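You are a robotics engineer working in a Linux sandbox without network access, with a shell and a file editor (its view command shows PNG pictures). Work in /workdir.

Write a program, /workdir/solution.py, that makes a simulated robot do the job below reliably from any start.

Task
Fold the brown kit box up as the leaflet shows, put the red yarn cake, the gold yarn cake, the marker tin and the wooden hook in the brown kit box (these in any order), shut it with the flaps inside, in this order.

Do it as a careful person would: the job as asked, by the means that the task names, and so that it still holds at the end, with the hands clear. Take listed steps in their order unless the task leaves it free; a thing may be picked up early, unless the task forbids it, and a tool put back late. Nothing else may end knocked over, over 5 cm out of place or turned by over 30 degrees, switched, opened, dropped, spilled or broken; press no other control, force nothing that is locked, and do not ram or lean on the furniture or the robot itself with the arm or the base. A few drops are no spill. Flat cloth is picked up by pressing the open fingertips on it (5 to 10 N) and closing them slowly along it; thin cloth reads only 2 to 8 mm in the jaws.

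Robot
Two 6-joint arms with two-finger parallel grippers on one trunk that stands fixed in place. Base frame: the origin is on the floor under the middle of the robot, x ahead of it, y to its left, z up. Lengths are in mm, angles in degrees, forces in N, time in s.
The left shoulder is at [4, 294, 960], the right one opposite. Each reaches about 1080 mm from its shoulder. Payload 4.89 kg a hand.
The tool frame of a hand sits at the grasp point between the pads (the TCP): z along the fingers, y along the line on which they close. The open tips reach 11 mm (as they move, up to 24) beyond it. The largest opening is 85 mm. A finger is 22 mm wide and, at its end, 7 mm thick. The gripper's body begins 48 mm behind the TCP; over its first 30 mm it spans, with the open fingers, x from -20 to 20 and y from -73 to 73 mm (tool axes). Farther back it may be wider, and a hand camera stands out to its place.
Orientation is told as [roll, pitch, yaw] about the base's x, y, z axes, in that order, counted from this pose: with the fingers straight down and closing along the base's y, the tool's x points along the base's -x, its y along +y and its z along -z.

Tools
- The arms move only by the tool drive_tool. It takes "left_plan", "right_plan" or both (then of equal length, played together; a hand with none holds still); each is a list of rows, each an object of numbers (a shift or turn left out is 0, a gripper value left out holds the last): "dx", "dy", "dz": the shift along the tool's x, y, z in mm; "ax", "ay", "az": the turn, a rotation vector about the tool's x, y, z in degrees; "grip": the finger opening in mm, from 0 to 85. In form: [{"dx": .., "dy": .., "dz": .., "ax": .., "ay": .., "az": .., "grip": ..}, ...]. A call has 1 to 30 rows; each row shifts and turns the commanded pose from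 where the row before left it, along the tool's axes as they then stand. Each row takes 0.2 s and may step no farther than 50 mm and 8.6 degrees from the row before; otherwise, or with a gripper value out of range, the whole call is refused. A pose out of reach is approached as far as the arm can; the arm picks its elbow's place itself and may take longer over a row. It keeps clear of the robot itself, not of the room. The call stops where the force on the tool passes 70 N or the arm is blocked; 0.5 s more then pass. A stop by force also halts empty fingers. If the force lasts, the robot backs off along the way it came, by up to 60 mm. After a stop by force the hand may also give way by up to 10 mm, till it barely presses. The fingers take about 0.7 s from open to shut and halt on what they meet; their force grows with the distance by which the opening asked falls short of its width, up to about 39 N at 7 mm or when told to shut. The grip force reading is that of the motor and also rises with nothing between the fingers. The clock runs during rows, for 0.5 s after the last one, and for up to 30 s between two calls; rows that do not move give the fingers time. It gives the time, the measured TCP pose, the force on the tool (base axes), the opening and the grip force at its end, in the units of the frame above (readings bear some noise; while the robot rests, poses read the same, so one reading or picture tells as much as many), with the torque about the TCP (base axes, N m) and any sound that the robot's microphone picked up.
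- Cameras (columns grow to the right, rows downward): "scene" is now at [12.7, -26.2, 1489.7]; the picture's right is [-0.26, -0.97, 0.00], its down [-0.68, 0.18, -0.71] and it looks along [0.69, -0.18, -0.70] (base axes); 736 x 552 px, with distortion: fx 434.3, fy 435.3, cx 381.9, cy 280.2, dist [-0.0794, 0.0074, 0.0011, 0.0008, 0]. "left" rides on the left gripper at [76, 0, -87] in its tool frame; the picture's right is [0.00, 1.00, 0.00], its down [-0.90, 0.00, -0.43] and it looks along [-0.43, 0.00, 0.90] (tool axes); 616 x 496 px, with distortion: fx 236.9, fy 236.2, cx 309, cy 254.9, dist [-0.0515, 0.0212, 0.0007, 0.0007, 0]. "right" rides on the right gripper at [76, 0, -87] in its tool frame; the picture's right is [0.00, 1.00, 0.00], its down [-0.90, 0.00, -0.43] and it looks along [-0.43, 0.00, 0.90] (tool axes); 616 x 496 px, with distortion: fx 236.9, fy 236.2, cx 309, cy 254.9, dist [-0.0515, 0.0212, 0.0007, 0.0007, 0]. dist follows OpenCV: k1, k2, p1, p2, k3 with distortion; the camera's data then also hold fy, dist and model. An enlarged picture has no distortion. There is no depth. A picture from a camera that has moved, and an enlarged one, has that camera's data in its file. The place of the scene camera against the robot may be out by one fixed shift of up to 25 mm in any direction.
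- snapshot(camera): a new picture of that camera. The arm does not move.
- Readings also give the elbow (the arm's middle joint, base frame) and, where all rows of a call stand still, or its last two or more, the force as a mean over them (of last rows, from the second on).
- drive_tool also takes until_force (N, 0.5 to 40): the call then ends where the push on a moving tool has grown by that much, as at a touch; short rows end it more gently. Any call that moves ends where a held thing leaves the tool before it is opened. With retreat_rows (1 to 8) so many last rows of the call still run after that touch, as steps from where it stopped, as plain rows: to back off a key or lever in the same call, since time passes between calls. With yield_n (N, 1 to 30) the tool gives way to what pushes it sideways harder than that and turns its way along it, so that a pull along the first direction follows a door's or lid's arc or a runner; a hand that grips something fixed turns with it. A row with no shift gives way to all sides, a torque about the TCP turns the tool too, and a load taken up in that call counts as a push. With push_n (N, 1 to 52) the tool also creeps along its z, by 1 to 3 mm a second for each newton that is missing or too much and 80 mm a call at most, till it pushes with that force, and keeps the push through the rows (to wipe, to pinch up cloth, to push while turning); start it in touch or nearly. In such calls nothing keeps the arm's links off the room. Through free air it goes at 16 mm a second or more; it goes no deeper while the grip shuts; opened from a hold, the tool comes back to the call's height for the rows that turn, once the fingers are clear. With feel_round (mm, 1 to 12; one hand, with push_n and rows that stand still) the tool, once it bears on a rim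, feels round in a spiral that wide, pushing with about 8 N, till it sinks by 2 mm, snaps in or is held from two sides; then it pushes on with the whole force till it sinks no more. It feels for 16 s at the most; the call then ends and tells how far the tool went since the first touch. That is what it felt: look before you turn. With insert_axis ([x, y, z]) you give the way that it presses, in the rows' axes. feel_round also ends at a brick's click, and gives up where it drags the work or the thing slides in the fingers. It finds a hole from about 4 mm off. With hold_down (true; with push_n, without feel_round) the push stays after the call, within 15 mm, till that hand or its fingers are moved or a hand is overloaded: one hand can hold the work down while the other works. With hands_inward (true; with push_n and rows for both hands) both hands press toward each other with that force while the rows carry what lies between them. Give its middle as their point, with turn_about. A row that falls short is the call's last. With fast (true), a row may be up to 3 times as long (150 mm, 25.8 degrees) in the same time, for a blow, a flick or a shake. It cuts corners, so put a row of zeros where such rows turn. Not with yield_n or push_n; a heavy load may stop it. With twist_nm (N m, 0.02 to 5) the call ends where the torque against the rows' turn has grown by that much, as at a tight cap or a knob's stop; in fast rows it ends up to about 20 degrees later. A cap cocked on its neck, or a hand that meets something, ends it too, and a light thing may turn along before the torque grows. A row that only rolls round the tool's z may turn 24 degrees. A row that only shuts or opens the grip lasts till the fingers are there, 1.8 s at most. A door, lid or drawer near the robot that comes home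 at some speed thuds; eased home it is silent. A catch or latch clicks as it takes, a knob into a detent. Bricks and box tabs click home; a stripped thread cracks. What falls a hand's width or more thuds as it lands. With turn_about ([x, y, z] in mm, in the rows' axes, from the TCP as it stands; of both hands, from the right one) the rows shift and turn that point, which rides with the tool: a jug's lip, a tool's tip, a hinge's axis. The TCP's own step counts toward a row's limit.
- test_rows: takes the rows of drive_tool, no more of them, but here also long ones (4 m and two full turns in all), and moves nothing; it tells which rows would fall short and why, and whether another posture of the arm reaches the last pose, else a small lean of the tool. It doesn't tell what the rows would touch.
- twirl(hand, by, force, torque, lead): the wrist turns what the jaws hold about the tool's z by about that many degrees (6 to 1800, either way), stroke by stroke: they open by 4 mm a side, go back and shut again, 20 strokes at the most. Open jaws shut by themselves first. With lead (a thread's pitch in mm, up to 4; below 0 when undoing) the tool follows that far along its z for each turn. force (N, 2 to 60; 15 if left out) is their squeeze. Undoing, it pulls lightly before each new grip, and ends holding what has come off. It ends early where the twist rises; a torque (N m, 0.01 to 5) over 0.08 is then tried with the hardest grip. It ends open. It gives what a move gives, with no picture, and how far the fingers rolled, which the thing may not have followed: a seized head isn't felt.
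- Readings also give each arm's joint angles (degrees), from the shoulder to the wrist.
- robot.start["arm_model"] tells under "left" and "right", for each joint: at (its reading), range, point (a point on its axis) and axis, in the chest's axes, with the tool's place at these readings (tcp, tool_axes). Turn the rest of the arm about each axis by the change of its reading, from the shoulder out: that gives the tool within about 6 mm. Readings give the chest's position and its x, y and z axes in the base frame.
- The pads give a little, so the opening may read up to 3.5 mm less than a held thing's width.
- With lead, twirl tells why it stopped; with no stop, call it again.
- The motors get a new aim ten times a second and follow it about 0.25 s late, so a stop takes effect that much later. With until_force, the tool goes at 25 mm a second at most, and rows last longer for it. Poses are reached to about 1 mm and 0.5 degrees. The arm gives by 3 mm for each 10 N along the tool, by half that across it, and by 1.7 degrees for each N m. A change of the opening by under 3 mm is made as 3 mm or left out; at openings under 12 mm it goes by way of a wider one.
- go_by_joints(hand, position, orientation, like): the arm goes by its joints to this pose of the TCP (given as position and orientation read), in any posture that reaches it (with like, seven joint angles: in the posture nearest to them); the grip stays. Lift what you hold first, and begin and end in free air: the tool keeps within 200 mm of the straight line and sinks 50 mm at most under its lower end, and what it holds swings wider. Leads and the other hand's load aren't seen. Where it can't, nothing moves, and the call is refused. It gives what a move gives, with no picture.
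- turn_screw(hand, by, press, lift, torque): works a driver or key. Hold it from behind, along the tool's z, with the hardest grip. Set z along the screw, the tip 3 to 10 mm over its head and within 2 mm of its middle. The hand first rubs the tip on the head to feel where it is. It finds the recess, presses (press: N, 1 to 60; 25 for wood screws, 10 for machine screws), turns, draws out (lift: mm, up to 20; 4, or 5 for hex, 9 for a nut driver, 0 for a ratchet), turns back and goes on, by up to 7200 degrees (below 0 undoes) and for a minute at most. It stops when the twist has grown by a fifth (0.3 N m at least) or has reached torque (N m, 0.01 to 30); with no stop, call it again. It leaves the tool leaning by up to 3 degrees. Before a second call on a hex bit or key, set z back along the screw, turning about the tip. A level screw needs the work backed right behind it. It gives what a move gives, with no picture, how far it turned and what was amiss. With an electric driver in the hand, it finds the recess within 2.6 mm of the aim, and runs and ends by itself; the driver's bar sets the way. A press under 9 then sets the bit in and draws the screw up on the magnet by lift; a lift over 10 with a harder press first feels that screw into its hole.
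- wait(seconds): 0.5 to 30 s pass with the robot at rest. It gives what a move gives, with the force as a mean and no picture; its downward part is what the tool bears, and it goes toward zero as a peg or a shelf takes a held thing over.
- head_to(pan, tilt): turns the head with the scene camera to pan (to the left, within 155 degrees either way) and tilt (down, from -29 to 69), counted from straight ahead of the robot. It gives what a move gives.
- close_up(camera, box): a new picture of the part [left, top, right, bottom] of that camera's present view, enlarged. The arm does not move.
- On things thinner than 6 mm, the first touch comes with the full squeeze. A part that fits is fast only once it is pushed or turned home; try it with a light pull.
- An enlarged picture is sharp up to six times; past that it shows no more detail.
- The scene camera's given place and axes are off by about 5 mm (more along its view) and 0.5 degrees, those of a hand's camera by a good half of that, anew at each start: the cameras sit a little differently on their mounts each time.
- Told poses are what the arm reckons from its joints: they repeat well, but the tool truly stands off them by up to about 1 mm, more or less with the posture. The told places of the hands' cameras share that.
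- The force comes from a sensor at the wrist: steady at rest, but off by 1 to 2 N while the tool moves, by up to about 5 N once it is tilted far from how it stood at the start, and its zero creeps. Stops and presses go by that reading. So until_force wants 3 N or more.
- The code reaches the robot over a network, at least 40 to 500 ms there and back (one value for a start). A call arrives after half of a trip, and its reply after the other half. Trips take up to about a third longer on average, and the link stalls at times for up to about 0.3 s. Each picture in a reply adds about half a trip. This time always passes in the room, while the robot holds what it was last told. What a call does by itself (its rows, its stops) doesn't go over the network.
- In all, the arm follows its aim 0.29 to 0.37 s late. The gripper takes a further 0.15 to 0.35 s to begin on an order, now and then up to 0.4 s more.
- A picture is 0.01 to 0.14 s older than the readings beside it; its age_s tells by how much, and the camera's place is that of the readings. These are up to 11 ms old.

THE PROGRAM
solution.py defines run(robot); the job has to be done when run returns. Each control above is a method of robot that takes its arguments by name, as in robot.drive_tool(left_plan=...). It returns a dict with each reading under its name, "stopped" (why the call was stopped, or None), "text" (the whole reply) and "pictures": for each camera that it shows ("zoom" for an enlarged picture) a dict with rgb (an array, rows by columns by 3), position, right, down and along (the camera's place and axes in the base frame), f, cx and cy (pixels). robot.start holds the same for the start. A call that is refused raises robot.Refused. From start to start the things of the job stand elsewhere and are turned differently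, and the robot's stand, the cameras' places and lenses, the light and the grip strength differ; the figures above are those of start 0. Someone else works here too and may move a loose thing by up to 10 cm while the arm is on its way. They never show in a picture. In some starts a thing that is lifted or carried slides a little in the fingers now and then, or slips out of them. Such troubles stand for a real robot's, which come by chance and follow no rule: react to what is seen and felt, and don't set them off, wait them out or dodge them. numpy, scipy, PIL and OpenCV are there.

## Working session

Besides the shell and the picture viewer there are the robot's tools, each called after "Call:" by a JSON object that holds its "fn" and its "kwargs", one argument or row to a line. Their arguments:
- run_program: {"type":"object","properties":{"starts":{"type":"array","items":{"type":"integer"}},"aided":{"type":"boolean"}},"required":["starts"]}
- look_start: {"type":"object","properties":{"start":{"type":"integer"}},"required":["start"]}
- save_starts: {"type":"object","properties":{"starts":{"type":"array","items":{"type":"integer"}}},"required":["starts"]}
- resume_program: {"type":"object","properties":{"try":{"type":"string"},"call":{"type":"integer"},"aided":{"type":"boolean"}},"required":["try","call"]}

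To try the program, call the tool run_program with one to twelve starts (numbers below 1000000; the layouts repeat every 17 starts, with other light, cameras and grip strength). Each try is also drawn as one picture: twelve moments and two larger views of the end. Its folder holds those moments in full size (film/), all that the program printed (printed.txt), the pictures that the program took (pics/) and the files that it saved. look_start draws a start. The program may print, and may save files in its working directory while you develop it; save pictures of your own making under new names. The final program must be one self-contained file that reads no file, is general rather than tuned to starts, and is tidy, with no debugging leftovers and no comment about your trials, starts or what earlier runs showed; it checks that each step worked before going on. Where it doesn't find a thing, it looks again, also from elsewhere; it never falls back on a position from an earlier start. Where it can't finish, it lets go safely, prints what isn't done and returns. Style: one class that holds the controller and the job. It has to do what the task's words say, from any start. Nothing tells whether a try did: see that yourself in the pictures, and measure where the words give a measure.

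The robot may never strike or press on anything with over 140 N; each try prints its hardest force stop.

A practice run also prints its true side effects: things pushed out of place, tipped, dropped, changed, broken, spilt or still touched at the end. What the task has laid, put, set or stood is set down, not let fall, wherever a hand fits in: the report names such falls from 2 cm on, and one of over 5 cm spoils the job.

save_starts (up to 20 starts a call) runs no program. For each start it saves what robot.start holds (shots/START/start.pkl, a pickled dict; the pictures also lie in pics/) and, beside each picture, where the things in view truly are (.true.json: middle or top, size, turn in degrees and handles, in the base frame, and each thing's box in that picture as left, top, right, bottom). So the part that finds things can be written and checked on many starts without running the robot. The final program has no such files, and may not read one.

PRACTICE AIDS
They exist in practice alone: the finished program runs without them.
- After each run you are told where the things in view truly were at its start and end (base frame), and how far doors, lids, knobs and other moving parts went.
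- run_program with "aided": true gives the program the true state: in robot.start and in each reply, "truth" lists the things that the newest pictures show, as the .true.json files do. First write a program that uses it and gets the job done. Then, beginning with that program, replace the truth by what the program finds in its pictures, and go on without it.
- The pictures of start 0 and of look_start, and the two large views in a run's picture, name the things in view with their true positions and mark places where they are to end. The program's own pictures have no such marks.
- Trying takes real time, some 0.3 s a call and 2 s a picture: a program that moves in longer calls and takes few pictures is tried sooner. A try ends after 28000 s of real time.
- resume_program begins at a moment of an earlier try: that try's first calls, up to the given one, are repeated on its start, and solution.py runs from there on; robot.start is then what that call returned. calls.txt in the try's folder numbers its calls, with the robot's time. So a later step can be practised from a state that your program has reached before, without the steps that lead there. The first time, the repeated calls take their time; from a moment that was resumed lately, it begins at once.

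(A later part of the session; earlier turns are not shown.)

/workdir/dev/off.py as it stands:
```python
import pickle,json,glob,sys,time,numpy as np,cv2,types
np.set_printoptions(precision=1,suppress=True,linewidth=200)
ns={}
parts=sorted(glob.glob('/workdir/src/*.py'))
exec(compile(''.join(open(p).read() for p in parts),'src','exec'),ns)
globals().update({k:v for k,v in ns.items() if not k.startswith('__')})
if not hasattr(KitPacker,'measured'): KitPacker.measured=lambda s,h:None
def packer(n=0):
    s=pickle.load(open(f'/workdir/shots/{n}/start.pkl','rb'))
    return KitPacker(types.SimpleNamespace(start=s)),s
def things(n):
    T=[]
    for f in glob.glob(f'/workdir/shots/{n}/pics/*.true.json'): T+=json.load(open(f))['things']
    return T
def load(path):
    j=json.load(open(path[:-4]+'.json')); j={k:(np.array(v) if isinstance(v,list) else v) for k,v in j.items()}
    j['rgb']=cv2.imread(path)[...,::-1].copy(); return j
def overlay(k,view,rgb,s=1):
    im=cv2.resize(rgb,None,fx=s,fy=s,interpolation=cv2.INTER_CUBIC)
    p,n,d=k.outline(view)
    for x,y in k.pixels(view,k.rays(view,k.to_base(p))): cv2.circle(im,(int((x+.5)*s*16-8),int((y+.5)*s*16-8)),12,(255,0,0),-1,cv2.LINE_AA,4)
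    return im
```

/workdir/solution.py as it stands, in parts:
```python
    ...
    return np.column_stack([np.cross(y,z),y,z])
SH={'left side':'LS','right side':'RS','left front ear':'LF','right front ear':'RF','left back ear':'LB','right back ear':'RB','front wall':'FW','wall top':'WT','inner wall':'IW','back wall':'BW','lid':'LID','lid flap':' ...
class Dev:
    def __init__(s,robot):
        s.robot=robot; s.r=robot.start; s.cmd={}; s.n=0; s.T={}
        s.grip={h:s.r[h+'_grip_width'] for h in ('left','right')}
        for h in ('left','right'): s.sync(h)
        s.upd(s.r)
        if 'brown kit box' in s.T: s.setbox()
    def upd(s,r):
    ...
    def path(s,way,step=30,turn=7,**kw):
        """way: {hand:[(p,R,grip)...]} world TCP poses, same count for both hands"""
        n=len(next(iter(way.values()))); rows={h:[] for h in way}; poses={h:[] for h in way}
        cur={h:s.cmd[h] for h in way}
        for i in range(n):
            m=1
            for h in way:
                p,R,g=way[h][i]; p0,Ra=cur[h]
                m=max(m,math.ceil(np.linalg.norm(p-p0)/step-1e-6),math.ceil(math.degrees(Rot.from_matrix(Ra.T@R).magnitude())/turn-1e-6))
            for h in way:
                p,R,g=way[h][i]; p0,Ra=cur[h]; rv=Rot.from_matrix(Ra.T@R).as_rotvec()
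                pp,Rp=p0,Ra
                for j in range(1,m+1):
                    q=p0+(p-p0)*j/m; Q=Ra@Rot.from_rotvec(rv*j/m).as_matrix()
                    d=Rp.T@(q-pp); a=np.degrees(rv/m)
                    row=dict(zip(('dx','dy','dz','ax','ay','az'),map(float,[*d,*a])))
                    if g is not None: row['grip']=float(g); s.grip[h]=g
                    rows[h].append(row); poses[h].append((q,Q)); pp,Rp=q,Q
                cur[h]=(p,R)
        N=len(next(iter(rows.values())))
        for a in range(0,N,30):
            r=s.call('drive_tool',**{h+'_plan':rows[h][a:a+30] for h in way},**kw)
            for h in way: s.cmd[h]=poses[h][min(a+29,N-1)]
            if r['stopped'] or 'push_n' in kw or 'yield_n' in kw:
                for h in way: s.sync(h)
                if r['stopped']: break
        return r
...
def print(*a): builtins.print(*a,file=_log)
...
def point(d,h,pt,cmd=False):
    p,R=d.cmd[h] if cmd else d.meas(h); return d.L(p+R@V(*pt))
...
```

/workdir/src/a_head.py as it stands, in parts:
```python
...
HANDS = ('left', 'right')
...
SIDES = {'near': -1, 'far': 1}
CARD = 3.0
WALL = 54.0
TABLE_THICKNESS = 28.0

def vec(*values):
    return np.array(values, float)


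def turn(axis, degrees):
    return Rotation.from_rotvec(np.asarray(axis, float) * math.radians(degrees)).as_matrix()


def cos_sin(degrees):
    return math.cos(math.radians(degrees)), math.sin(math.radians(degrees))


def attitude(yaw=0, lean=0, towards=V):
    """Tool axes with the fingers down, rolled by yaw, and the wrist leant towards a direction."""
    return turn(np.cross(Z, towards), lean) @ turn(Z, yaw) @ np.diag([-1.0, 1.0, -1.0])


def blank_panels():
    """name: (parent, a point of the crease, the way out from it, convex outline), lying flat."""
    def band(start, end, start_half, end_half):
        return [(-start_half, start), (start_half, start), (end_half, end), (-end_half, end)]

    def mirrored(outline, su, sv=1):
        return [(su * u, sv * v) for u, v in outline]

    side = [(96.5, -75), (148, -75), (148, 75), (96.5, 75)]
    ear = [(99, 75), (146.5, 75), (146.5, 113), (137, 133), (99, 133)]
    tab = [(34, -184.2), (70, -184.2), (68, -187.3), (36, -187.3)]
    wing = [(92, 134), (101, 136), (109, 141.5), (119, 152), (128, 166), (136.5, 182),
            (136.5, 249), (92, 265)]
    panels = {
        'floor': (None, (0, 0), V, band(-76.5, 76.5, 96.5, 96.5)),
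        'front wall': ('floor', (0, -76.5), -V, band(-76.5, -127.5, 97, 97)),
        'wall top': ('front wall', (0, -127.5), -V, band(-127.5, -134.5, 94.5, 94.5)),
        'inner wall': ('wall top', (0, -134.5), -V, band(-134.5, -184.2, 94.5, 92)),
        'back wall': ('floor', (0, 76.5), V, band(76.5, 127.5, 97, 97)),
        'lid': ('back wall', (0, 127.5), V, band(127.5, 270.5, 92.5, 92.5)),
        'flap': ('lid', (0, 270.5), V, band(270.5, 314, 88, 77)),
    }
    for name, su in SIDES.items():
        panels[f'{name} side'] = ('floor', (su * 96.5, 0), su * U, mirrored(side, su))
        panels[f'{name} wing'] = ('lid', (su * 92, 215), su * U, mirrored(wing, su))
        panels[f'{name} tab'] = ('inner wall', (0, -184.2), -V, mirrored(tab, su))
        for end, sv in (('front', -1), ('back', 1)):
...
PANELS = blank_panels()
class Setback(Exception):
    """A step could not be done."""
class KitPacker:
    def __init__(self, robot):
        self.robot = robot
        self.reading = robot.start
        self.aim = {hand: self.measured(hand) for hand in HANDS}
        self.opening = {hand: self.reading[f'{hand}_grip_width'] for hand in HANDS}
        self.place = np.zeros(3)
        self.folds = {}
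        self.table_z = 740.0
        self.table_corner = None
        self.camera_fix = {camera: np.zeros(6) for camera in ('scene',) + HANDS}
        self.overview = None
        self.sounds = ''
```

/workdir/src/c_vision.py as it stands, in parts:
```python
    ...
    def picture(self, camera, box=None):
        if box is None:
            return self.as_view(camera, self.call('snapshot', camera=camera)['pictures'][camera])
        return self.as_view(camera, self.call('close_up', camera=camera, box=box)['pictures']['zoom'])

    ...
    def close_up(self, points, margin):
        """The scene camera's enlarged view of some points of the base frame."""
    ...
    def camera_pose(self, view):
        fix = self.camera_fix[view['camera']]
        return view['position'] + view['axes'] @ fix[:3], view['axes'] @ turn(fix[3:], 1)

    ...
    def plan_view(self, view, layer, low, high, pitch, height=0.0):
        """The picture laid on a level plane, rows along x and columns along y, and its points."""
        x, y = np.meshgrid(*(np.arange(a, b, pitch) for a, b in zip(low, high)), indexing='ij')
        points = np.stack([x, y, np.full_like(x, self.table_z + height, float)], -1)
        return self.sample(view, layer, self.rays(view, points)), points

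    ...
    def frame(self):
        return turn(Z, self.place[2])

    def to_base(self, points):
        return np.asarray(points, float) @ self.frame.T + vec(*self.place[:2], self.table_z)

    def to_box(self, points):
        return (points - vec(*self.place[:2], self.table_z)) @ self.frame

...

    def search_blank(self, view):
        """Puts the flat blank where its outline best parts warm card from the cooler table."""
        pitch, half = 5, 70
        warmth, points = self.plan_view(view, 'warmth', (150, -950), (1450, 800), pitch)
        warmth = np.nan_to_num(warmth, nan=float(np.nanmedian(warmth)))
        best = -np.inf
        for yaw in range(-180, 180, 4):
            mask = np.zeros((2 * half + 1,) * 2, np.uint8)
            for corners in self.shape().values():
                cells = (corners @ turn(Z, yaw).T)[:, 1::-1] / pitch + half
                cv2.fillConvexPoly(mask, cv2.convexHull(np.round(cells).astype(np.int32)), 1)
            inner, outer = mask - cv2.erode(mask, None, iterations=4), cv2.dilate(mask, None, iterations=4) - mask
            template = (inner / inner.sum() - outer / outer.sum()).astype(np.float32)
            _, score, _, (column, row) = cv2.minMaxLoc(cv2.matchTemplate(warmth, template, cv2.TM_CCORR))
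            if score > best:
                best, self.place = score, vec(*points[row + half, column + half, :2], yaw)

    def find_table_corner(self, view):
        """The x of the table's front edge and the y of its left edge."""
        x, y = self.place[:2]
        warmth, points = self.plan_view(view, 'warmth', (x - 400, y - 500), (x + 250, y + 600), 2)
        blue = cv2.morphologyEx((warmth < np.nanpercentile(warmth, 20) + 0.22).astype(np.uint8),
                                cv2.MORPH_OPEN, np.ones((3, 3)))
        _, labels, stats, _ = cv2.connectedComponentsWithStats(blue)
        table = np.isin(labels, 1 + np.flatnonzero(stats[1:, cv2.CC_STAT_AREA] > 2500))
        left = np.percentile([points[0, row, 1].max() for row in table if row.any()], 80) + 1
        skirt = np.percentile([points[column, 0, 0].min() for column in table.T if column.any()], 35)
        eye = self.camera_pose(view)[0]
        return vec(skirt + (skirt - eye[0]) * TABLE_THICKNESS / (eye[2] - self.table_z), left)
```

```bash
cd /workdir && sed -i 's/^TABLE_THICKNESS = 28.0/TABLE_THICKNESS = 32.0/' src/a_head.py && python3 - <<'EOF'
import re
p='/workdir/src/a_head.py'; s=open(p).read()
s=s.replace('''TABLE_THICKNESS = 32.0
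''','''TABLE_THICKNESS = 32.0
PAD_WIDTH, PAD_DEPTH = 22.0, 6.5
GIVE = 0.4
RESTING = {'left': (400, 480, 1000), 'right': (330, -560, 1000)}
''')
s=s.replace('''def blank_panels():''','''def fingertip(opening=0, x=0, y=0):
    """A point level with the fingertips, in the tool frame."""
    return vec(x, y, np.interp(opening, (0, 20, 40, 60, 85), (24, 23.5, 21.5, 18, 11)))


def blank_panels():''')
open(p,'w').write(s)
p='/workdir/src/c_vision.py'; s=open(p).read()
a=s.index('    def search_blank'); b=s.index('    def find_table_corner')
s=s[:a]+'''    def search(self, view, yaws):
        """Puts the box where its silhouette best parts warm card from the cooler table."""
        pitch, half = 5, 75
        warmth, points = self.plan_view(view, 'warmth', (100, -1000), (1500, 850), pitch)
        warmth = np.nan_to_num(warmth, nan=float(np.nanmedian(warmth)))
        eye = self.camera_pose(view)[0] - vec(*self.place[:2], self.table_z)
        shape, best = self.shape(), -np.inf
        for yaw in yaws:
            mask = np.zeros((2 * half + 1,) * 2, np.uint8)
            for corners in shape.values():
                corners = corners @ turn(Z, yaw).T
                cells = (eye + (corners - eye) * eye[2] / (eye[2] - corners[:, 2:]))[:, 1::-1] / pitch + half
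                cv2.fillConvexPoly(mask, cv2.convexHull(np.round(cells).astype(np.int32)), 1)
            inner = mask - cv2.erode(mask, None, iterations=4)
            outer = cv2.dilate(mask, None, iterations=4) - mask
            template = (inner / inner.sum() - outer / outer.sum()).astype(np.float32)
            _, score, _, (column, row) = cv2.minMaxLoc(cv2.matchTemplate(warmth, template, cv2.TM_CCORR))
            if score > best:
                best, self.place = score, vec(*points[row + half, column + half, :2], yaw)

    def box_view(self):
        return self.close_up(self.to_base(np.vstack(list(self.shape().values()))), 10)

    def locate(self, cameras=()):
        """Measures where the box is now; searches the whole table if it is not where it was."""
        if self.fit([self.box_view()], (12, 6, 3), cameras) > 0.3:
            return
        for _ in range(2):
            self.search(self.picture('scene'), self.place[2] + np.arange(-48, 49, 4))
            if self.fit([self.box_view()], (20, 10, 5, 3), cameras) > 0.3:
                return
            for hand in HANDS:
                if hand not in self.pinning:
                    self.rest(hand)
        raise Setback('the box cannot be seen clearly')

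'''+s[b:]
open(p,'w').write(s)
p='/workdir/src/a_head.py'; s=open(p).read()
s=s.replace("        self.place = np.zeros(3)\n","        self.pinning = set()\n        self.place = np.zeros(3)\n")
open(p,'w').write(s)
EOF
cat > src/b_motion.py <<'EOF'
    # ---------------------------------------------------------------- arms

    def call(self, control, **arguments):
        reply = getattr(self.robot, control)(**arguments)
        if 'left_position' in reply:
            self.reading = reply
        self.sounds += str(reply.get('heard') or '')
        return reply

    def measured(self, hand):
        tilt = Rotation.from_euler('xyz', self.reading[f'{hand}_orientation'], degrees=True)
        return vec(*self.reading[f'{hand}_position']), tilt.as_matrix() @ attitude()

    def force(self, hand):
        """The force on a tool, in the box frame."""
        return vec(*self.reading[f'{hand}_contact_force']) @ self.frame

    def where(self, hand, point):
        """Where a point of the tool is, in the box frame."""
        position, axes = self.measured(hand)
        return self.to_box(position + axes @ point)

    def pose(self, at, axes, point=None, opening=0):
        """The TCP pose that puts a point of the tool (else its tip) at a point of the box frame."""
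        axes = self.frame @ axes
        return self.to_base(at) - axes @ (fingertip(opening) if point is None else point), axes, opening

    def shifted(self, hand, shift):
        position, axes = self.aim[hand]
        return position + self.frame @ shift, axes, self.opening[hand]

    def plan(self, ways, step, swing):
        """Cuts the hands' ways into equally many poses that are no more than a row apart."""
        poses, last = {hand: [] for hand in ways}, dict(self.aim)
        for goals in zip(*ways.values()):
            legs = {hand: (goal[0] - last[hand][0], Rotation.from_matrix(last[hand][1].T @ goal[1]).as_rotvec(True))
                    for hand, goal in zip(ways, goals)}
            count = math.ceil(max(max(np.linalg.norm(shift) / step, np.linalg.norm(spin) / swing, 0.5)
                                  for shift, spin in legs.values()) - 1e-6)
            for hand, goal in zip(ways, goals):
                (position, axes), (shift, spin) = last[hand][:2], legs[hand]
                poses[hand] += [(position + shift * k / count, axes @ turn(spin, k / count), goal[2])
                                for k in range(1, count + 1)]
                last[hand] = goal
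        return poses

    def rows(self, hand, poses):
        rows = []
        for position, axes, opening in poses:
            last_position, last_axes = self.aim[hand]
            spin = Rotation.from_matrix(last_axes.T @ axes).as_rotvec(True)
            row = dict(zip(('dx', 'dy', 'dz', 'ax', 'ay', 'az'),
                           map(float, (*(position - last_position) @ last_axes, *spin))))
            if opening != self.opening[hand]:
                row['grip'] = float(opening)
            self.aim[hand], self.opening[hand] = (position, axes), opening
            rows.append(row)
        return rows

    def drive(self, ways, step=30, swing=7, **options):
        """Moves the hands through their poses together. Returns why it stopped early, if it did."""
        self.pinning -= set(ways)
        poses = self.plan(ways, step, swing)
        for first in range(0, len(next(iter(poses.values()))), 30):
            plans = {f'{hand}_plan': self.rows(hand, poses[hand][first:first + 30]) for hand in ways}
            stopped = self.call('drive_tool', **plans, **options)['stopped']
            if stopped:
                self.aim.update({hand: self.measured(hand) for hand in HANDS if hand not in self.pinning})
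                if 'as much as was asked' in stopped:
                    return 'touch'
                if 'left the tool' in stopped:
                    return 'slip'
                raise Setback(f'an arm was stopped ({stopped})')
            if 'push_n' in options:
                for hand in ways:
                    position, axes = self.measured(hand)
                    self.aim[hand] = position - GIVE * self.frame @ self.force(hand), axes
        return None

    def move(self, hand, *poses, **options):
        return self.drive({hand: poses}, **options)

    def pause(self, hand, rows=2, **options):
        return self.move(hand, *[self.shifted(hand, vec(0, 0, 0))] * rows, **options)

    def grip(self, hand, opening):
        self.move(hand, *[(*self.aim[hand], opening)] * 2)

    def push(self, hand, way, force, shifts, **options):
        """Keeps pushing along a direction of the box frame while the hand makes the shifts."""
        axis = (self.frame @ way) @ self.aim[hand][1]
        poses = [self.shifted(hand, shift) for shift in np.cumsum(shifts, 0)]
        self.move(hand, *poses, push_n=force, insert_axis=[float(x) for x in axis], **options)

    def settle(self, hand, pose):
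        """Goes to a pose in free air and takes out what the arm misses it by."""
        self.move(hand, pose, pose)
        self.aim[hand] = self.measured(hand)
        if np.linalg.norm(self.aim[hand][0] - pose[0]) > 12:
            raise Setback(f'the {hand} arm cannot reach a pose')
        self.move(hand, pose)

    def over(self, hand, pose, height):
        """The way to above a pose, with the TCP at least so high over the table."""
        start = (*self.aim[hand], self.opening[hand])
        way = [(position + Z * max(self.table_z + height - position[2], 0), axes, opening)
               for position, axes, opening in (start, pose)]
        if start[1][:, 0] @ pose[1][:, 0] < -0.4:
            way.insert(1, ((way[0][0] + way[1][0]) / 2, self.frame @ attitude(), pose[2]))
        return way

    def approach(self, hand, pose, height=115):
        self.move(hand, *self.over(hand, pose, height))
        self.settle(hand, pose)

    def rest(self, *hands):
        """Takes hands out of the way and out of the scene camera's view."""
        for hand in hands:
            self.move(hand, *self.over(hand, (vec(*RESTING[hand]), attitude(), 0), 170), step=45, swing=8)
            self.aim[hand] = self.measured(hand)

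    def touch_down(self, hand, at, axes, point=None, opening=0, doubt=7):
        """Lowers a point of the tool onto a surface expected at a point. Returns its true height."""
        self.approach(hand, self.pose(at + doubt * Z, axes, point, opening))
        if self.move(hand, self.pose(at - doubt * Z, axes, point, opening), step=2.5, until_force=3) != 'touch':
            raise Setback('a finger found nothing to touch')
        return self.where(hand, fingertip(opening) if point is None else point)[2]

    def pin(self, hand, at, axes, force, point=None):
        """Holds the card down on the table until this hand is moved again."""
        self.touch_down(hand, at, axes, point)
        against_sag = -U * force / 36
        self.push(hand, -Z, force, [0 * U] * 3 + [against_sag] * 3 + [0 * U], hold_down=True)
        self.pinning.add(hand)

EOF
cat > src/d_fold.py <<'EOF'
    # ---------------------------------------------------------------- laying the blank ready

    def find_blank(self):
        self.rest(*HANDS)
        for pan, tilt in ((-8, 46), (10, 46), (-28, 46)):
            self.call('head_to', pan=pan, tilt=tilt)
            self.call('wait', seconds=0.5)
            self.overview = self.picture('scene')
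            self.search(self.overview, range(-180, 180, 4))
            if self.fit([self.overview], (20, 10, 5), ['scene']) > 0.6:
                return
        raise Setback('the flat box was not found')

    def square_up(self):
        """Slides the blank to the table's corner, where both arms reach round it and the near
        side, the near wing and the end of the lid stand out over the edge."""
        for tries in range(6):
            self.locate(['scene'])
            self.table_corner = self.find_table_corner(self.overview)
            goal = vec(*(self.table_corner + (118, -243)), 0)
            if tries and (np.abs(goal - self.place) < (5, 5, 1.5)).all():
                return
            self.slide_blank(goal)
        raise Setback('the flat box could not be slid into place')

    def slide_blank(self, goal):
        spots = {'left': vec(0, 150, CARD), 'right': vec(0, -110, CARD)}
        heights = [self.touch_down(hand, spots[hand], attitude(), doubt=12) for hand in HANDS]
        self.table_z += np.mean(heights) - CARD
        pressed = {hand: self.where(hand, fingertip()) - 3 * Z for hand in HANDS}
        start, ways = self.place, {hand: [] for hand in HANDS}
        for share in (0, 0, 0.2, 0.4, 0.6, 0.8, 1, 1):
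            self.place = start + (goal - start) * (share, min(2 * share, 1), share)
            for hand in HANDS:
                ways[hand].append(self.pose(pressed[hand], attitude()))
        self.drive(ways, step=10, swing=2)
        self.drive({hand: [self.shifted(hand, rise * Z) for rise in (6, 40)] for hand in HANDS})
        self.rest(*HANDS)

    def calibrate(self):
        """Ties the scene camera to the arms. The left camera looks at the blank from opposite
        sides, so that its own mounting error drops out."""
        views = [self.box_view()]
        for v, yaw, height in ((220, -90, 230), (20, -90, 180), (60, 0, 260), (60, 90, 230)):
            self.move('left', *self.over('left', self.pose((0, v, height), attitude(yaw), opening=85), 200))
            self.call('wait', seconds=0.5)
            views.append(self.picture('left'))
        if self.fit(views[1:], (30, 15, 8), ['left']) < 0.4 or self.fit(views, (30, 15, 6, 3), ['scene', 'left']) < 0.5:
            raise Setback('the cameras do not agree on where the flat box is')

    # ---------------------------------------------------------------- folding

    @staticmethod
    def hinge(name):
        """A panel's crease point, the way out from it and the panel's length."""
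        _, crease, out, outline = PANELS[name]
        return vec(*crease, CARD / 2), out, max((np.array(outline) - crease) @ out[:2])

    def break_crease(self, name, yaw, force, overhanging):
        """Presses a fingertip against the edge of a flat panel and draws it up by friction, far
        enough that it stays raised. Returns whether the panel came along."""
        hand = 'left'
        crease, out, length = self.hinge(name)
        axes = attitude(yaw, 6, -out)
        edge = fingertip(x=-PAD_WIDTH / 2 * np.sign(axes[:, 0] @ out))

        def at(reach, rise):
            return self.pose(crease + reach * out + rise * Z, axes, edge)

        if overhanging:
            self.approach(hand, at(length + 7, 5))
            level = -4
        else:
            level = self.touch_down(hand, (crease + (length + 7) * out) * (1, 1, 0), axes, edge) - 0.7
        self.move(hand, at(length + 7, level - crease[2]), at(length + 2, level - crease[2]))
        self.push(hand, -out, force, [0 * Z] * 4)
        slack = (self.where(hand, edge) - crease) @ out - length
        rises = np.linspace(0, length / 2, math.ceil(length / 5) + 1)
        self.push(hand, -out, force, [rises[1] * Z + back * out for back in np.diff(np.sqrt(length ** 2 - rises ** 2))])
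        position, aimed = self.aim[hand]
        arm = self.to_box(position + aimed @ edge) - crease - slack * out
        radius, angle = math.hypot(arm @ out, arm[2]), math.degrees(math.atan2(arm[2], arm @ out))

        def on_arc(degrees, reach):
            c, s = cos_sin(degrees)
            return at(slack + reach * c, reach * s)

        self.move(hand, *[on_arc(degrees, radius) for degrees in np.linspace(angle, 65, 6)[1:]])
        pressed = self.force(hand)
        self.move(hand, on_arc(55, radius), on_arc(45, radius), on_arc(40, length + 15), on_arc(52, length + 30))
        return (pressed - self.force(hand)) @ out > 2

    def bend(self, hand, name, start, end, seconds, yaw=0, lean=0, along=0):
        """Pushes a raised panel over from behind and holds it there, so that its crease sets."""
        crease, out, length = self.hinge(name)
        axes = attitude(yaw, lean, -out)
        edge = fingertip(x=-PAD_WIDTH / 2 * np.sign(axes[:, 0] @ out))

        def at(degrees, away=0):
            c, s = cos_sin(degrees)
            if degrees <= 96:
                reach, rise = length * c + 1.5 * s + 12 * math.tan(math.radians(lean)), length * s - 12
            else:
                reach, rise = (length - 12) * c + 1.5 * s, (length - 12) * s - 1.5 * c
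            return self.pose(crease + along * V + (reach + away) * out + max(rise, 1.5) * Z, axes, edge)

        angles = [*range(start, min(end, 95), 13), *np.linspace(min(end, 100), end, math.ceil(max(end - 100, 0) / 11) + 1)]
        self.approach(hand, at(start, 6))
        self.move(hand, *map(at, angles))
        if seconds:
            self.call('wait', seconds=seconds)
        self.move(hand, *[at(degrees) for degrees in angles[-2::-1] if degrees > 50], at(50))

    def fold_up(self, name, end, seconds, stays_at, yaw=0, force=13, overhanging=False):
        for _ in range(4):
            self.locate()
            if self.break_crease(name, yaw, force, overhanging):
                self.bend('left', name, 20, end, seconds, yaw)
                self.folds[name] = stays_at
                return
            self.rest('left')
        raise Setback(f'the {name} could not be lifted')

    def fold_ear(self, hand, side, end, degrees):
        """Sweeps an ear round with a fingertip near its foot, well past square."""
        su, sv = SIDES[side], 1 if end == 'back' else -1
        corners = np.array([(i * x, j * y, 0) for x, y in ((11, 6.5), (7.5, 13)) for i in (-1, 1) for j in (-1, 1)])

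        def at(angle):
            c, s = cos_sin(angle)
            along, behind = vec(-su * s, sv * c, 0), vec(su * c, sv * s, 0)
            tip = vec(su * 96.5, sv * 73.3, 12) + 46 * along + (CARD / 2 + max(corners @ behind)) * behind
            return self.pose(tip, attitude())

        self.approach(hand, at(-22))
        self.move(hand, *map(at, np.linspace(-10, degrees, 14)))
        self.call('wait', seconds=2)
        self.move(hand, *map(at, np.linspace(degrees - 15, 70, 7)))
        self.folds[f'{side} {end} ear'] = 90

    def fold_sides(self):
        self.pin('right', vec(0, -45, CARD), attitude(90, 35, -V), 35, fingertip(x=PAD_WIDTH / 2))
        for side in SIDES:
            self.fold_up(f'{side} side', 146, 4, 83, overhanging=side == 'near')

    def fold_ears(self):
        self.locate()
        for side in SIDES:
            self.fold_ear('left', side, 'back', 158)
        self.rest('left', 'right')
        self.pin('left', vec(0, 40, CARD), attitude(0, 40, V), 35, fingertip(y=PAD_DEPTH))
        self.locate()
        for side in SIDES:
            self.fold_ear('right', side, 'front', 165)
        for side in reversed(SIDES):
            self.bend('right', f'{side} side', 40, 93, 0, lean=10 * (side == 'far'), along=-45)

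    def raise_front(self):
        """Walks two fingertips up the long front panel's edge, then pushes it upright.

        One finger lifts the edge as far as friction lets it; the other then takes over from lower
        down, where it has the panel's underside before it. Returns whether the panel came along."""
        hand, opening, length = 'right', 40, 107.7
        first, second = (fingertip(opening, -PAD_WIDTH / 2, y * (opening / 2 + PAD_DEPTH)) for y in (1, -1))
        axes = turn(Z, -6) @ attitude(90, 4, V)
        end = vec(-first[1], -76.5 - length, 0)

        def aimed(point):
            return self.to_box(self.aim[hand][0] + self.aim[hand][1] @ point)

        level = self.touch_down(hand, end - 7 * V, axes, first, opening) - 0.7
        self.move(hand, *[self.pose(end - gap * V + level * Z, axes, first, opening) for gap in (7, 2)])
        self.push(hand, V, 9, [0 * Z] * 4)
        self.push(hand, V, 9, [2.5 * Z + 0.12 * k * V for k in range(8)])
        pivot, axes = aimed(first), turn(V, 15) @ axes
        self.move(hand, self.pose(pivot, axes, first, opening), swing=3)
        square = self.pose(pivot, turn(Z, 6) @ axes, first, opening)
        axes = turn(Z, 12) @ axes
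        self.move(hand, square, self.pose(self.to_box(square[0] + square[1] @ second), axes, second, opening), swing=2)
        for k in range(5):
            self.push(hand, V, 5.5, [3 * Z + (0.9 + 0.5 * k) * V] * 4)
        u, v, z = self.where(hand, second)
        if not 92 < math.hypot(v + 76.5, z) < 112:
            return False
        self.move(hand, *[self.pose((u, -78 - length * c, length * s - 11.5), axes, second, opening)
                          for c, s in map(cos_sin, (60, 75, 88))], step=10)
        self.move(hand, self.pose((0, -150, 110), axes, opening=opening))
        return True

    def roll_front(self):
        """Rolls the inner wall over the ears with one finger while the other backs the front wall,
        pinches the two walls together and presses the tabs into their slots."""
        hand, opening, length = 'right', 40, 107.7

        def at(v, z, width=opening):
            return self.pose((0, v, z), attitude(), opening=width)

        self.move(hand, at(-210, 110), *[at(-91 - opening / 2 - length * c, length * s - 11.5)
                                         for c, s in map(cos_sin, (35, 45, 60, 70, 80, 90))])
        self.move(hand, *[at(-83 - opening / 2 + 44 * s - 1.5 * c, 52.5 + 44 * c + 1.5 * s)
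                          for c, s in map(cos_sin, (10, 20, 35, 50, 65, 80, 90))], step=4)
        self.move(hand, at(-59, 22), step=3)
        for v, z, width in ((-62.5, 22, 32), (-66.5, 22, 24), (-69.5, 22, 18), (-72, 22, 13), (-66, 22, 28),
                            (-66, 9, 28), (-69, 9, 18), (-70, 9, 12), (-72, 9, 0), (-72, 9, 30)):
            self.move(hand, *[at(v, z, width)] * 3)
        self.touch_down(hand, vec(0, -73, WALL), attitude(), doubt=12)
        for force in (8, 30):
            self.push(hand, -Z, force, [0 * Z] * 6)

    def lock_front(self):
        for _ in range(4):
            self.locate()
            if self.raise_front():
                break
            self.rest('right')
        else:
            raise Setback('the front wall could not be lifted')
        self.sounds = ''
        self.roll_front()
        self.rest('right')
        self.folds.update({name: 90 for name in ('front wall', 'wall top', 'inner wall', 'near side', 'far side')})
        self.locate()

    def crease_lid(self):
        """The wings are set square, so that they will pass the side walls. The flap is left
        springy: it holds the lid shut by pressing on the front wall from inside."""
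        self.rest('left')
        self.pin('right', vec(0, 160, CARD), attitude(90, 35, -V), 35, fingertip(x=PAD_WIDTH / 2))
        self.fold_up('flap', 112, 2, 62, yaw=-90, force=17, overhanging=True)
        for side in SIDES:
            self.fold_up(f'{side} wing', 175, 3, 96, overhanging=side == 'near')
        self.rest('left')

    @staticmethod
    def on_lid(back, lid, reach, off=CARD / 2):
        """A point outside the lid, so far from its crease, for given folds of back wall and lid."""
        wall, top = (vec(0, *cos_sin(degrees)) for degrees in (back, back + lid))
        return vec(0, 76.5, CARD / 2) + 51 * wall + reach * top + off * np.cross(top, U)

    def raise_lid(self):
        """Takes the lid from under its overhanging end and stands the back wall up."""
        edge = fingertip(x=-PAD_WIDTH / 2)

        def at(back, lid, reach, lean):
            return self.pose(self.on_lid(back, lid, reach), attitude(-90, lean), edge)

        self.pin('right', vec(0, -20, CARD), attitude(90, 30, -V), 20, fingertip(x=PAD_WIDTH / 2))
        self.locate()
        self.approach('left', self.pose((0, 315, -12), attitude(-90, 60), edge))
        self.move('left', self.pose((0, 256, -12), attitude(-90, 60), edge), step=15)
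        self.move('left', *[at(*stage) for stage in ((0, 0, 128, 60), (5, 3, 128, 60), (12, 8, 126, 60), (20, 12, 124, 57), (30, 15, 120, 52),
                                                     (45, 15, 115, 45), (60, 15, 112, 38), (75, 15, 110, 30), (90, 18, 110, 25))], step=14)
        self.call('wait', seconds=3)
        self.move('left', *[at(*stage) for stage in ((80, 12, 110, 25), (65, 8, 110, 30), (50, 5, 110, 35), (35, 0, 110, 40))],
                  self.pose((0, 320, 80), attitude(-90, 40), edge), step=15)
        self.rest('left', 'right')
        self.folds.update({'back wall': 43, 'lid': 4})
        self.locate()

EOF
cat > src/f_shut.py <<'EOF'
    # ---------------------------------------------------------------- shutting

    def behind_lid(self, back, lid, reach, lean, opening, gap=0):
        """The left hand's pose with its front finger on the outside of the lid."""
        axes = attitude(0, lean)
        spot = self.on_lid(back, lid, reach, CARD / 2 + gap)
        normal = self.on_lid(back, lid, reach, 1) - self.on_lid(back, lid, reach, 0)
        tip = fingertip(opening, y=-opening / 2)
        corners = [tip, tip - (0, PAD_DEPTH, 0), tip - (0, 2 * PAD_DEPTH, PAD_DEPTH)]
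        return self.pose(spot, axes, min(corners, key=lambda corner: axes @ corner @ normal), opening)

    def astride(self, ajar):
        """The left hand's pose with one finger behind the back wall and the other on the lid."""
        opening, heel, reach = 76, vec(0, 79, 40), 70
        for _ in range(8):
            chord = self.on_lid(90, 90 - ajar, reach) - heel
            reach += opening - np.linalg.norm(chord)
        lean = math.degrees(math.atan2(chord[2], -chord[1]))
        return self.pose(heel, attitude(0, lean), fingertip(opening, y=opening / 2), opening)

    def follow(self, hand, *poses, **options):
        """Goes through poses while the other hand has the box between its fingers. That counts as
        a grip, and the robot halts whenever one of them comes off; such halts mean nothing here."""
        for pose in poses:
            for _ in range(4):
                if self.move(hand, pose, **options) != 'slip':
                    break

    def shut_lid(self):
        """The left hand brings the lid down and backs the box while the right tucks the flap in."""
        self.locate()
        self.pin('right', vec(0, -78, WALL), attitude(90, 40, -V), 15, fingertip(x=-5))
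        self.locate()
        ready = self.behind_lid(30, 0, 110, 70, 0, gap=15)
        self.approach('left', (ready[0] + self.frame @ (100 * V), *ready[1:]))
        self.move('left', ready, *[self.behind_lid(*stage) for stage in (
            (45, 4, 105, 68, 0), (60, 8, 100, 60, 0), (75, 12, 90, 55, 0), (90, 18, 85, 50, 0),
            (90, 30, 80, 45, 20), (90, 42, 75, 40, 45), (90, 54, 72, 38, 76))], step=15)
        self.follow('left', self.astride(28), step=6)
        edge, upright = fingertip(x=-PAD_WIDTH / 2), attitude(90, 5, -V)
        self.follow('right', self.shifted('right', vec(0, -8, 6)), self.shifted('right', vec(0, -38, 16)))
        self.settle('right', self.pose((0, -108, 84), upright, edge))
        self.follow('right', *[self.pose((0, v, z), upright, edge) for v, z in ((-84, 81), (-76, 73), (-68, 66), (-61, 61))], step=6)
        self.follow('left', *map(self.astride, (22, 17, 12)), step=5, swing=2)
        self.follow('right', self.pose((0, -72, 63), upright, edge), self.pose((0, -130, 110), upright, edge))
        self.follow('left', *map(self.astride, (6, -0.5)), step=5, swing=2)
        self.call('wait', seconds=3)
        self.follow('left', self.shifted('left', vec(0, 4, 4)), self.shifted('left', vec(0, 20, 35)))
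        self.rest('left', 'right')
        self.folds.update({'back wall': 89, 'lid': 91, 'flap': 90})
        self.locate()

EOF
cat > src/z_job.py <<'EOF'
    # ---------------------------------------------------------------- the job

    def steps(self):
        return [self.find_blank, self.square_up, self.calibrate, self.fold_sides, self.fold_ears,
                self.lock_front, self.crease_lid, self.raise_lid, self.shut_lid]

    def run(self):
        for step in self.steps():
            step()


def run(robot):
    KitPacker(robot).run()
EOF
cat > dev/harness.py <<'EOF'


# ======== development harness
import pickle, base64, traceback, sys as _sys
np.set_printoptions(precision=1, suppress=True, linewidth=250)
_log=open('log.txt','w',buffering=1)
def log(*a): _log.write(' '.join(map(str,a))+'\n')
SH={'left side':'LS','right side':'RS','left front ear':'LF','right front ear':'RF','left back ear':'LB','right back ear':'RB','front wall':'FW','wall top':'WT','inner wall':'IW','back wall':'BW','lid':'LID','lid flap':'FL','left lid wing':'LW','right lid wing':'RW'}
KEEP=('aim','opening','pinning','place','folds','table_z','table_corner','camera_fix','sounds','packed')
class Dev(KitPacker):
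    n=0
    def __init__(s,robot):
        s.T={}; s.shown={}; super().__init__(robot)
    def caller(s):
        f=_sys._getframe(2); o=[]
        while f:
            if f.f_code.co_name not in ('call','drive','move','run','stage','<module>','pause','follow','wrap') and f.f_code.co_filename==Dev.caller.__code__.co_filename: o.append(f.f_code.co_name)
            f=f.f_back
        return '<'.join(o[:2])
    def call(s,control,**k):
        s.n+=1; r=super().call(control,**k); ch=''
        for t in r.get('truth') or []:
            s.T[t['name']]=t; key=SH.get(t['name'][14:])
            if key and abs(s.shown.get(key,0)-t['now'])>=1.5: s.shown[key]=t['now']; ch+=f" {key}={t['now']:.0f}"
        o=f"{s.n} {s.caller()}"
        if control=='drive_tool':
            for h in HANDS:
                if h+'_plan' in k:
                    g=s.reading[h+'_grip_width']
                    o+=f" {h[0].upper()}{s.where(h,fingertip(g))} F{s.force(h)}"+(f" g{g:.0f}" if g>1 else '')
        else: o+=' '+control
        if r.get('stopped'): o+=' STOP '+('touch' if 'as much as' in r['stopped'] else r['stopped'][:70])
        if r.get('heard'): o+=f" HEARD {r['heard']}"
        log(o+ch); return r
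    def fit(s,views,reaches,cameras=()):
        p=s.place.copy(); q=super().fit(views,reaches,cameras); b=s.T.get('brown kit box')
        log(f"  FIT {q:.2f} place{s.place} moved{s.place-p}",f"err{s.place-vec(*b['centre'][:2],b['yaw'])}" if b else '',*[f'{c}{s.camera_fix[c]}' for c in cameras])
        s.note('fit',dict(share=q)); return q
    def note(s,kind,extra):
        with open('notes.pkl','ab') as f: pickle.dump(dict(kind=kind,n=s.n,who=s.caller(),T=s.T,shown=s.shown,**{k:getattr(s,k,None) for k in KEEP},**extra),f)
    def stage(s,step):
        st={k:getattr(s,k) for k in KEEP if hasattr(s,k)}; st['n']=s.n; st['shown']=s.shown
        pickle.dump(st,open(f'state_{step.__name__}.pkl','wb')); log(f"== {step.__name__} call {s.n} t={s.reading['t']:.0f}",' '.join(f'{k}={v:.0f}' for k,v in s.shown.items()))
        step()
def run(robot):
    d=Dev(robot); steps=d.steps(); names=[x.__name__ for x in steps]
    if STATE:
        for k,v in pickle.loads(base64.b64decode(STATE)).items(): setattr(d,k,v)
        d.overview=d.picture('scene')
    try:
        for x in steps[names.index(FIRST) if FIRST else 0:names.index(LAST)+1 if LAST else None]: d.stage(x)
        d.stage(lambda:None)
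    except Exception:
        log('FAILED',traceback.format_exc()[-900:]); print(traceback.format_exc()[-300:])
        try: d.box_view()
        except Exception: pass
EOF
cat > mk <<'EOF'
#!/usr/bin/env python3
"""mk [final] | mk [run-number first-step] [--last step] [--extra file]"""
import sys,glob,base64,pickle,py_compile
a=sys.argv[1:]; opt={}
while len(a)>1 and a[-2].startswith('--'): opt[a[-2][2:]]=a[-1]; a=a[:-2]
s=''.join(open(p).read() for p in sorted(glob.glob('/workdir/src/*.py')))
if a!=['final']:
    st=first=None
    if a:
        d=glob.glob(f'/workdir/runs/{int(a[0]):03d}_*')[0]; first=a[1]; raw=open(f'{d}/state_{first}.pkl','rb').read()
        st=base64.b64encode(raw).decode(); print(d.split('/')[-1],'call',pickle.loads(raw)['n'])
    s+=open('/workdir/dev/harness.py').read()+f'STATE={st!r}\nFIRST={first!r}\nLAST={opt.get("last")!r}\n'
    if 'extra' in opt: s+=open('/workdir/dev/'+opt['extra']).read()
open('/workdir/solution.py','w').write(s); py_compile.compile('/workdir/solution.py',doraise=True)
EOF
cat > pr <<'EOF'
#!/bin/bash
# pr [run-number]  -> log without blanks
cd /workdir; if [ -n "$1" ]; then d=$(ls -d runs/$(printf %03d $1)_*); else d=$(ls -d runs/* | sort -V | tail -1); fi; echo $d
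sed 's/  */ /g; s/\[ /[/g; s/ \]/]/g' $d/log.txt
EOF
./mk --last calibrate
```

```text
(no output)
```

Call:
{"fn": "run_program", "kwargs": {
  "starts": [1],
  "aided": true
}}

```text
start 1: the program ran to its end; ended at 197 s after 86 calls; force stops 0; side effects: none; picture: runs/037_start1/film.png
truly, at the start (base frame, mm): brown kit box middle [781.0, -4.0, 741.0], turned 28.0 degrees; yarn cake middle [667.0, -223.0, 756.0], turned -73.0 degrees; brown kit box inside top [780.0, -2.0, 743.0], turned 28.0 degrees; yarn cake middle [881.0, -308.0, 756.0], turned 94.0 degrees; marker tin middle [761.0, -300.0, 749.0], turned -92.0 degrees; wooden hook middle [714.0, -360.0, 748.0], turned 170.0 degrees; brown kit box lid middle [688.0, 172.0, 741.0], turned to 0.0 degrees (shut 90.0, open 0.0); brown kit box lid flap middle [645.0, 254.0, 741.0], turned to 0.0 degrees (shut 90.0, open 0.0); brown kit box right lid wing middle [785.0, 227.0, 741.0], turned to 0.0 degrees (shut 90.0, open 0.0); brown kit box back wall middle [733.0, 87.0, 741.0], turned to -0.0 degrees (shut 90.0, open 0.0); brown kit box left lid wing middle [588.0, 123.0, 741.0], turned to 0.0 degrees (shut 90.0, open 0.0); brown kit box right back ear middle [841.0, 143.0, 741.0], turned to 0.0 degrees (shut 90.0, open 0.0); brown kit box left back ear middle [626.0, 29.0, 741.0], turned to 0.0 degrees (shut 90.0, open 0.0); brown kit box right side middle [889.0, 53.0, 741.0], turned to 0.0 degrees (shut 90.0, open 0.0); brown kit box left side middle [673.0, -61.0, 741.0], turned to 0.0 degrees (shut 90.0, open 0.0); crown band middle [686.0, -695.0, 774.0], turned -90.0 degrees
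truly, at the end (base frame, mm): brown kit box middle [673.0, 108.0, 742.0], turned 3.0 degrees; yarn cake middle [667.0, -223.0, 756.0], turned -73.0 degrees; brown kit box inside top [673.0, 109.0, 743.0], turned 3.0 degrees; yarn cake middle [881.0, -308.0, 756.0], turned 94.0 degrees; marker tin middle [761.0, -300.0, 749.0], turned -92.0 degrees; wooden hook middle [714.0, -360.0, 748.0], turned 170.0 degrees; brown kit box left lid wing middle [553.0, 305.0, 742.0], turned to 0.3 degrees (shut 90.0, open 0.0); brown kit box lid flap middle [660.0, 399.0, 742.0], turned to 0.3 degrees (shut 90.0, open 0.0); brown kit box left back ear middle [547.0, 204.0, 742.0], turned to 0.0 degrees (shut 90.0, open 0.0); brown kit box lid middle [664.0, 307.0, 741.0], turned to 0.0 degrees (shut 90.0, open 0.0); crown band middle [686.0, -695.0, 774.0], turned -90.0 degrees
truly, parts that move: brown kit box lid turns from 90 (shut) to 0 (open) degrees: 0 at the start, 0 to 0 on the way, 0 at the end; brown kit box lid flap turns from 90 (shut) to 0 (open) degrees: 0 at the start, 0 to 0.3 on the way, 0.3 at the end; brown kit box right lid wing turns from 90 (shut) to 0 (open) degrees: 0 at the start, 0 to 0.6 on the way, 0.5 at the end; brown kit box back wall turns from 90 (shut) to 0 (open) degrees: -0 at the start, -0 to -0 on the way, -0 at the end; brown kit box left lid wing turns from 90 (shut) to 0 (open) degrees: 0 at the start, 0 to 0.3 on the way, 0.3 at the end; brown kit box right back ear turns from 90 (shut) to 0 (open) degrees: 0 at the start, 0 to 0 on the way, 0 at the end; brown kit box left back ear turns from 90 (shut) to 0 (open) degrees: 0 at the start, 0 to 0 on the way, 0 at the end; brown kit box right side turns from 90 (shut) to 0 (open) degrees: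 0 at the start, 0 to 0 on the way, 0 at the end
                                                        ~~~~~~~^^^
  File "solution.py", line 801, in stage
    step()
    ~~~~^^
  File "solution.py", line 457, in square_up
    raise Setback('the flat box could not be slid into place')
<run_path>.Setback: the flat box could not be slid into place
```

```bash
cd /workdir && ./pr
```

```text
runs/037_start1
== find_blank call 0 t=0 
1 rest<find_blank L[399.5 479.5 236.3] F[0.3 0.6 0.6]
2 rest<find_blank R[330.2 -559.3 235.3] F[0.3 0.1 0.3]
3 find_blank head_to
4 find_blank wait
5 picture<find_blank snapshot
 FIT 0.96 place[779.7 6.8 27.7] moved[-5.3 1.8 -0.3] err[-1.3 10.8 -0.3] scene[-0. 7.9 8.2 0.4 -0. 0.]
== square_up call 5 t=8 
6 picture<close_up close_up
 FIT 0.99 place[779. 5.6 27.7] moved[-0.7 -1.2 -0.] err[-2. 9.6 -0.3] scene[-0. 7.4 7.7 0.3 -0. 0.]
7 approach<touch_down L[-0.3 152.2 87.] F[-0.1 0.3 0.2]
8 settle<approach L[-1. 152.4 11.1] F[-0. 0.4 0.7]
9 settle<approach L[0.4 150.4 15.4] F[0.1 0.3 0.4]
10 touch_down<slide_blank L[0.3 150.5 3.5] F[0.2 0.2 1.] STOP touch
11 approach<touch_down R[-0.4 -109.5 91.4] F[-0.1 -0.3 0.4]
12 settle<approach R[-0.1 -110.3 15.2] F[-0.1 0. 0.8]
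13 settle<approach R[-0.2 -110.3 15.4] F[0.3 0.4 0.7]
14 touch_down<slide_blank R[-0.1 -110.4 2.7] F[0.2 -0.7 1.3] STOP touch
15 slide_blank<square_up L[1.3 150.7 3.1] F[2.4 0.5 8.4] R[1.6 -109.6 2.5] F[4.6 -0.9 8.4]
16 slide_blank<square_up L[0.5 150.7 40.2] F[-0.3 0.5 -0.1] R[-0.7 -109.5 38.8] F[0. 0.1 -0.2]
17 rest<slide_blank L[-266.5 364.1 235.5] F[-0.2 0.3 0.]
18 rest<slide_blank R[-338.9 -673.8 235.7] F[0.2 0.2 0.]
19 picture<close_up close_up
 FIT 0.07 place[697.9 119.1 0.5] moved[30.7 3.5 0.5] err[-8.1 44.1 -12.5] scene[-0. -14.7 -15.2 0.3 -0.2 0.2]
20 picture<locate snapshot
21 picture<close_up close_up
 FIT 0.80 place[704.1 84.7 12.4] moved[-30.9 -10.3 -0.1] err[-1.9 9.7 -0.6] scene[0. 4.7 4.9 0.2 0. -0.]
22 approach<touch_down L[-2. 150.3 88.8] F[-0.7 0.4 0.4]
23 settle<approach L[-2.5 150.8 12.6] F[-0.3 0.5 0.6]
24 settle<approach L[-0.6 150.2 14.7] F[-0.9 0.4 0.1]
25 touch_down<slide_blank L[-0.4 150.1 3.2] F[0.4 0.3 1.3] STOP touch
26 approach<touch_down R[0.4 -110.3 90.5] F[0.3 0. 0.2]
27 settle<approach R[0.4 -110.5 14.9] F[0.6 -0.2 0.9]
28 settle<approach R[0.1 -110.4 14.8] F[0.1 -0.1 0.7]
29 touch_down<slide_blank R[0.2 -110.4 2.6] F[0.7 0.4 1.6] STOP touch
30 slide_blank<square_up L[0.5 150. 3.3] F[0.9 0. 8.] R[0.8 -110.2 2.7] F[4. -0.3 6.1]
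31 slide_blank<square_up L[-0.5 150. 40.5] F[-0.2 0.2 -0.4] R[-0. -110.3 39.6] F[-0.6 0.2 -0.2]
32 rest<slide_blank L[-265.3 363.2 235.4] F[-0.2 0.3 0.]
33 rest<slide_blank R[-337.1 -676. 232.] F[0.2 0.5 0.1]
34 picture<close_up close_up
 FIT 0.74 place[683.2 109. 6.5] moved[17. -7.6 6.5] err[-1.8 9. -0.5] scene[0. 4.7 4.9 0.2 0.1 -0.]
35 approach<touch_down L[-0.5 151.1 90.] F[0. 0.9 0.1]
36 settle<approach L[-1.3 151.1 14.4] F[0.3 0.3 0.6]
37 settle<approach L[0.7 150.1 15.3] F[-0.3 0.2 0.3]
38 touch_down<slide_blank L[0.6 150.3 3.3] F[-0.4 0.3 1.2] STOP touch
39 approach<touch_down R[-1.5 -109.3 90.1] F[0. 0.1 0.1]
40 settle<approach R[-0.4 -109.3 14.1] F[0.3 -0. 1.]
41 settle<approach R[-0.9 -110.4 15.4] F[0.3 0.2 0.7]
42 touch_down<slide_blank R[-0.9 -110.4 2.6] F[0.1 -0.1 1.5] STOP touch
43 slide_blank<square_up L[0.4 149.8 3.1] F[-2.9 -0.4 8.2] R[0.4 -110.5 2.8] F[4. -0.1 5.3]
44 slide_blank<square_up L[-0.2 149.7 39.9] F[-0.2 0.4 0.] R[-1.1 -110.5 39.7] F[-0.5 0.3 0.2]
45 rest<slide_blank L[-267.3 362.8 236.3] F[-0.1 0. 0.2]
46 rest<slide_blank R[-335. -678.7 232.3] F[0.1 0.4 0.4]
47 picture<close_up close_up
 FIT 0.68 place[676.9 115.1 3.8] moved[9.5 -1.9 3.8] err[-1.1 9.1 -0.2] scene[0. 5. 5.2 0.3 0. -0.]
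48 approach<touch_down L[-0.5 151.1 89.] F[-0.2 0.6 0.7]
49 settle<approach L[-0.8 151.6 13.1] F[-0.3 0.5 0.8]
50 settle<approach L[-0.1 150.1 15.1] F[-0.6 0.3 0.5]
51 touch_down<slide_blank L[-0.1 150. 3.5] F[-0.1 0.2 1.7] STOP touch
52 approach<touch_down R[0.1 -110.1 90.9] F[0.1 -0. 0.6]
53 settle<approach R[0.5 -110.1 15.3] F[0.7 -0.2 0.9]
54 settle<approach R[0.5 -110.1 15.4] F[0.3 -0.1 1.]
55 touch_down<slide_blank R[0.5 -109.9 2.6] F[0.3 0.5 1.5] STOP touch
56 slide_blank<square_up L[0.1 149.5 3.2] F[-1.3 -1.9 7.6] R[1.7 -110.2 2.7] F[3.9 -0.1 6.2]
57 slide_blank<square_up L[-0.1 149.5 40.7] F[-0.5 0.3 -0.2] R[0.3 -110.3 39.2] F[0.4 0.4 -0.2]
58 rest<slide_blank L[-267.3 362.6 235.4] F[-0.2 0.2 0.2]
59 rest<slide_blank R[-337.7 -675.6 236.5] F[0. 0.1 0.3]
60 picture<close_up close_up
 FIT 0.67 place[674.7 116. 2.8] moved[7.6 -1.1 2.8] err[-0.3 8. -0.2] scene[0. 5.3 5.5 0.3 0.1 -0.1]
61 approach<touch_down L[-0.7 149.3 90.] F[-0.3 0.7 0.3]
62 settle<approach L[-1.5 149.4 14.1] F[-0.1 0.3 0.7]
63 settle<approach L[0.4 150.1 14.9] F[-0.8 0.3 0.1]
64 touch_down<slide_blank L[0.4 150.1 3.4] F[-0.1 0. 1.3] STOP touch
65 approach<touch_down R[0.2 -110. 90.6] F[0.5 0.2 0.4]
66 settle<approach R[0.7 -110. 14.7] F[-0.2 0.3 0.8]
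67 settle<approach R[0.5 -109.9 14.8] F[0.1 0.1 0.9]
68 touch_down<slide_blank R[0.2 -109.9 2.8] F[0.1 0.2 0.7] STOP touch
69 slide_blank<square_up L[0.7 149.6 3.1] F[0.8 0.2 7.2] R[1.4 -110.6 2.7] F[2.9 -0.6 5.7]
70 slide_blank<square_up L[0.2 149.5 40.2] F[-0.2 0.3 -0.1] R[-0. -110.5 39.4] F[0.5 0.5 -0.4]
71 rest<slide_blank L[-266.9 363.1 235.8] F[0. -0.1 0.3]
72 rest<slide_blank R[-338.4 -673.8 237.2] F[1. 0.4 0.3]
73 picture<close_up close_up
 FIT 0.66 place[673.6 116.3 2.6] moved[6.7 0.3 2.6] err[-0.4 8.3 -0.4] scene[0. 5. 5.1 0.3 0.1 -0.1]
74 approach<touch_down L[-1.2 149.8 88.4] F[-0.8 0.1 0.6]
75 settle<approach L[-1.9 150.1 12.6] F[-0.4 0.2 1.]
76 settle<approach L[-0.6 150.8 14.6] F[-0.3 -0.1 0.1]
77 touch_down<slide_blank L[-0.5 150.8 3.4] F[0. 0.1 1.2] STOP touch
78 approach<touch_down R[-0.2 -109.6 91.4] F[-0.1 -0.2 0.6]
79 settle<approach R[-0.2 -109.5 15.7] F[0. 0.6 0.4]
80 settle<approach R[-0.1 -109.8 14.6] F[-0.1 0.1 0.4]
81 touch_down<slide_blank R[0.1 -109.9 2.7] F[0.5 0.3 0.8] STOP touch
82 slide_blank<square_up L[0.3 150.7 3.2] F[0.9 -0.2 7.3] R[1.5 -110.1 2.6] F[3.3 -0.7 5.]
83 slide_blank<square_up L[-0.9 150.7 40.6] F[-0.3 0. 0.3] R[0.2 -110.1 39.2] F[0.1 0.4 0.2]
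84 rest<slide_blank L[-265.6 362.8 235.4] F[0.2 -0.4 0.8]
85 rest<slide_blank R[-336.1 -676.9 235.] F[0.7 0.5 0.3]
FAILED Traceback (most recent call last):
 File "solution.py", line 808, in run
 for x in steps[names.index(FIRST) if FIRST else 0:names.index(LAST)+1 if LAST else None]: d.stage(x)
 ~~~~~~~^^^
 File "solution.py", line 801, in stage
 step()
 ~~~~^^
 File "solution.py", line 457, in square_up
 raise Setback('the flat box could not be slid into place')
<run_path>.Setback: the flat box could not be slid into place

86 picture<close_up close_up
```

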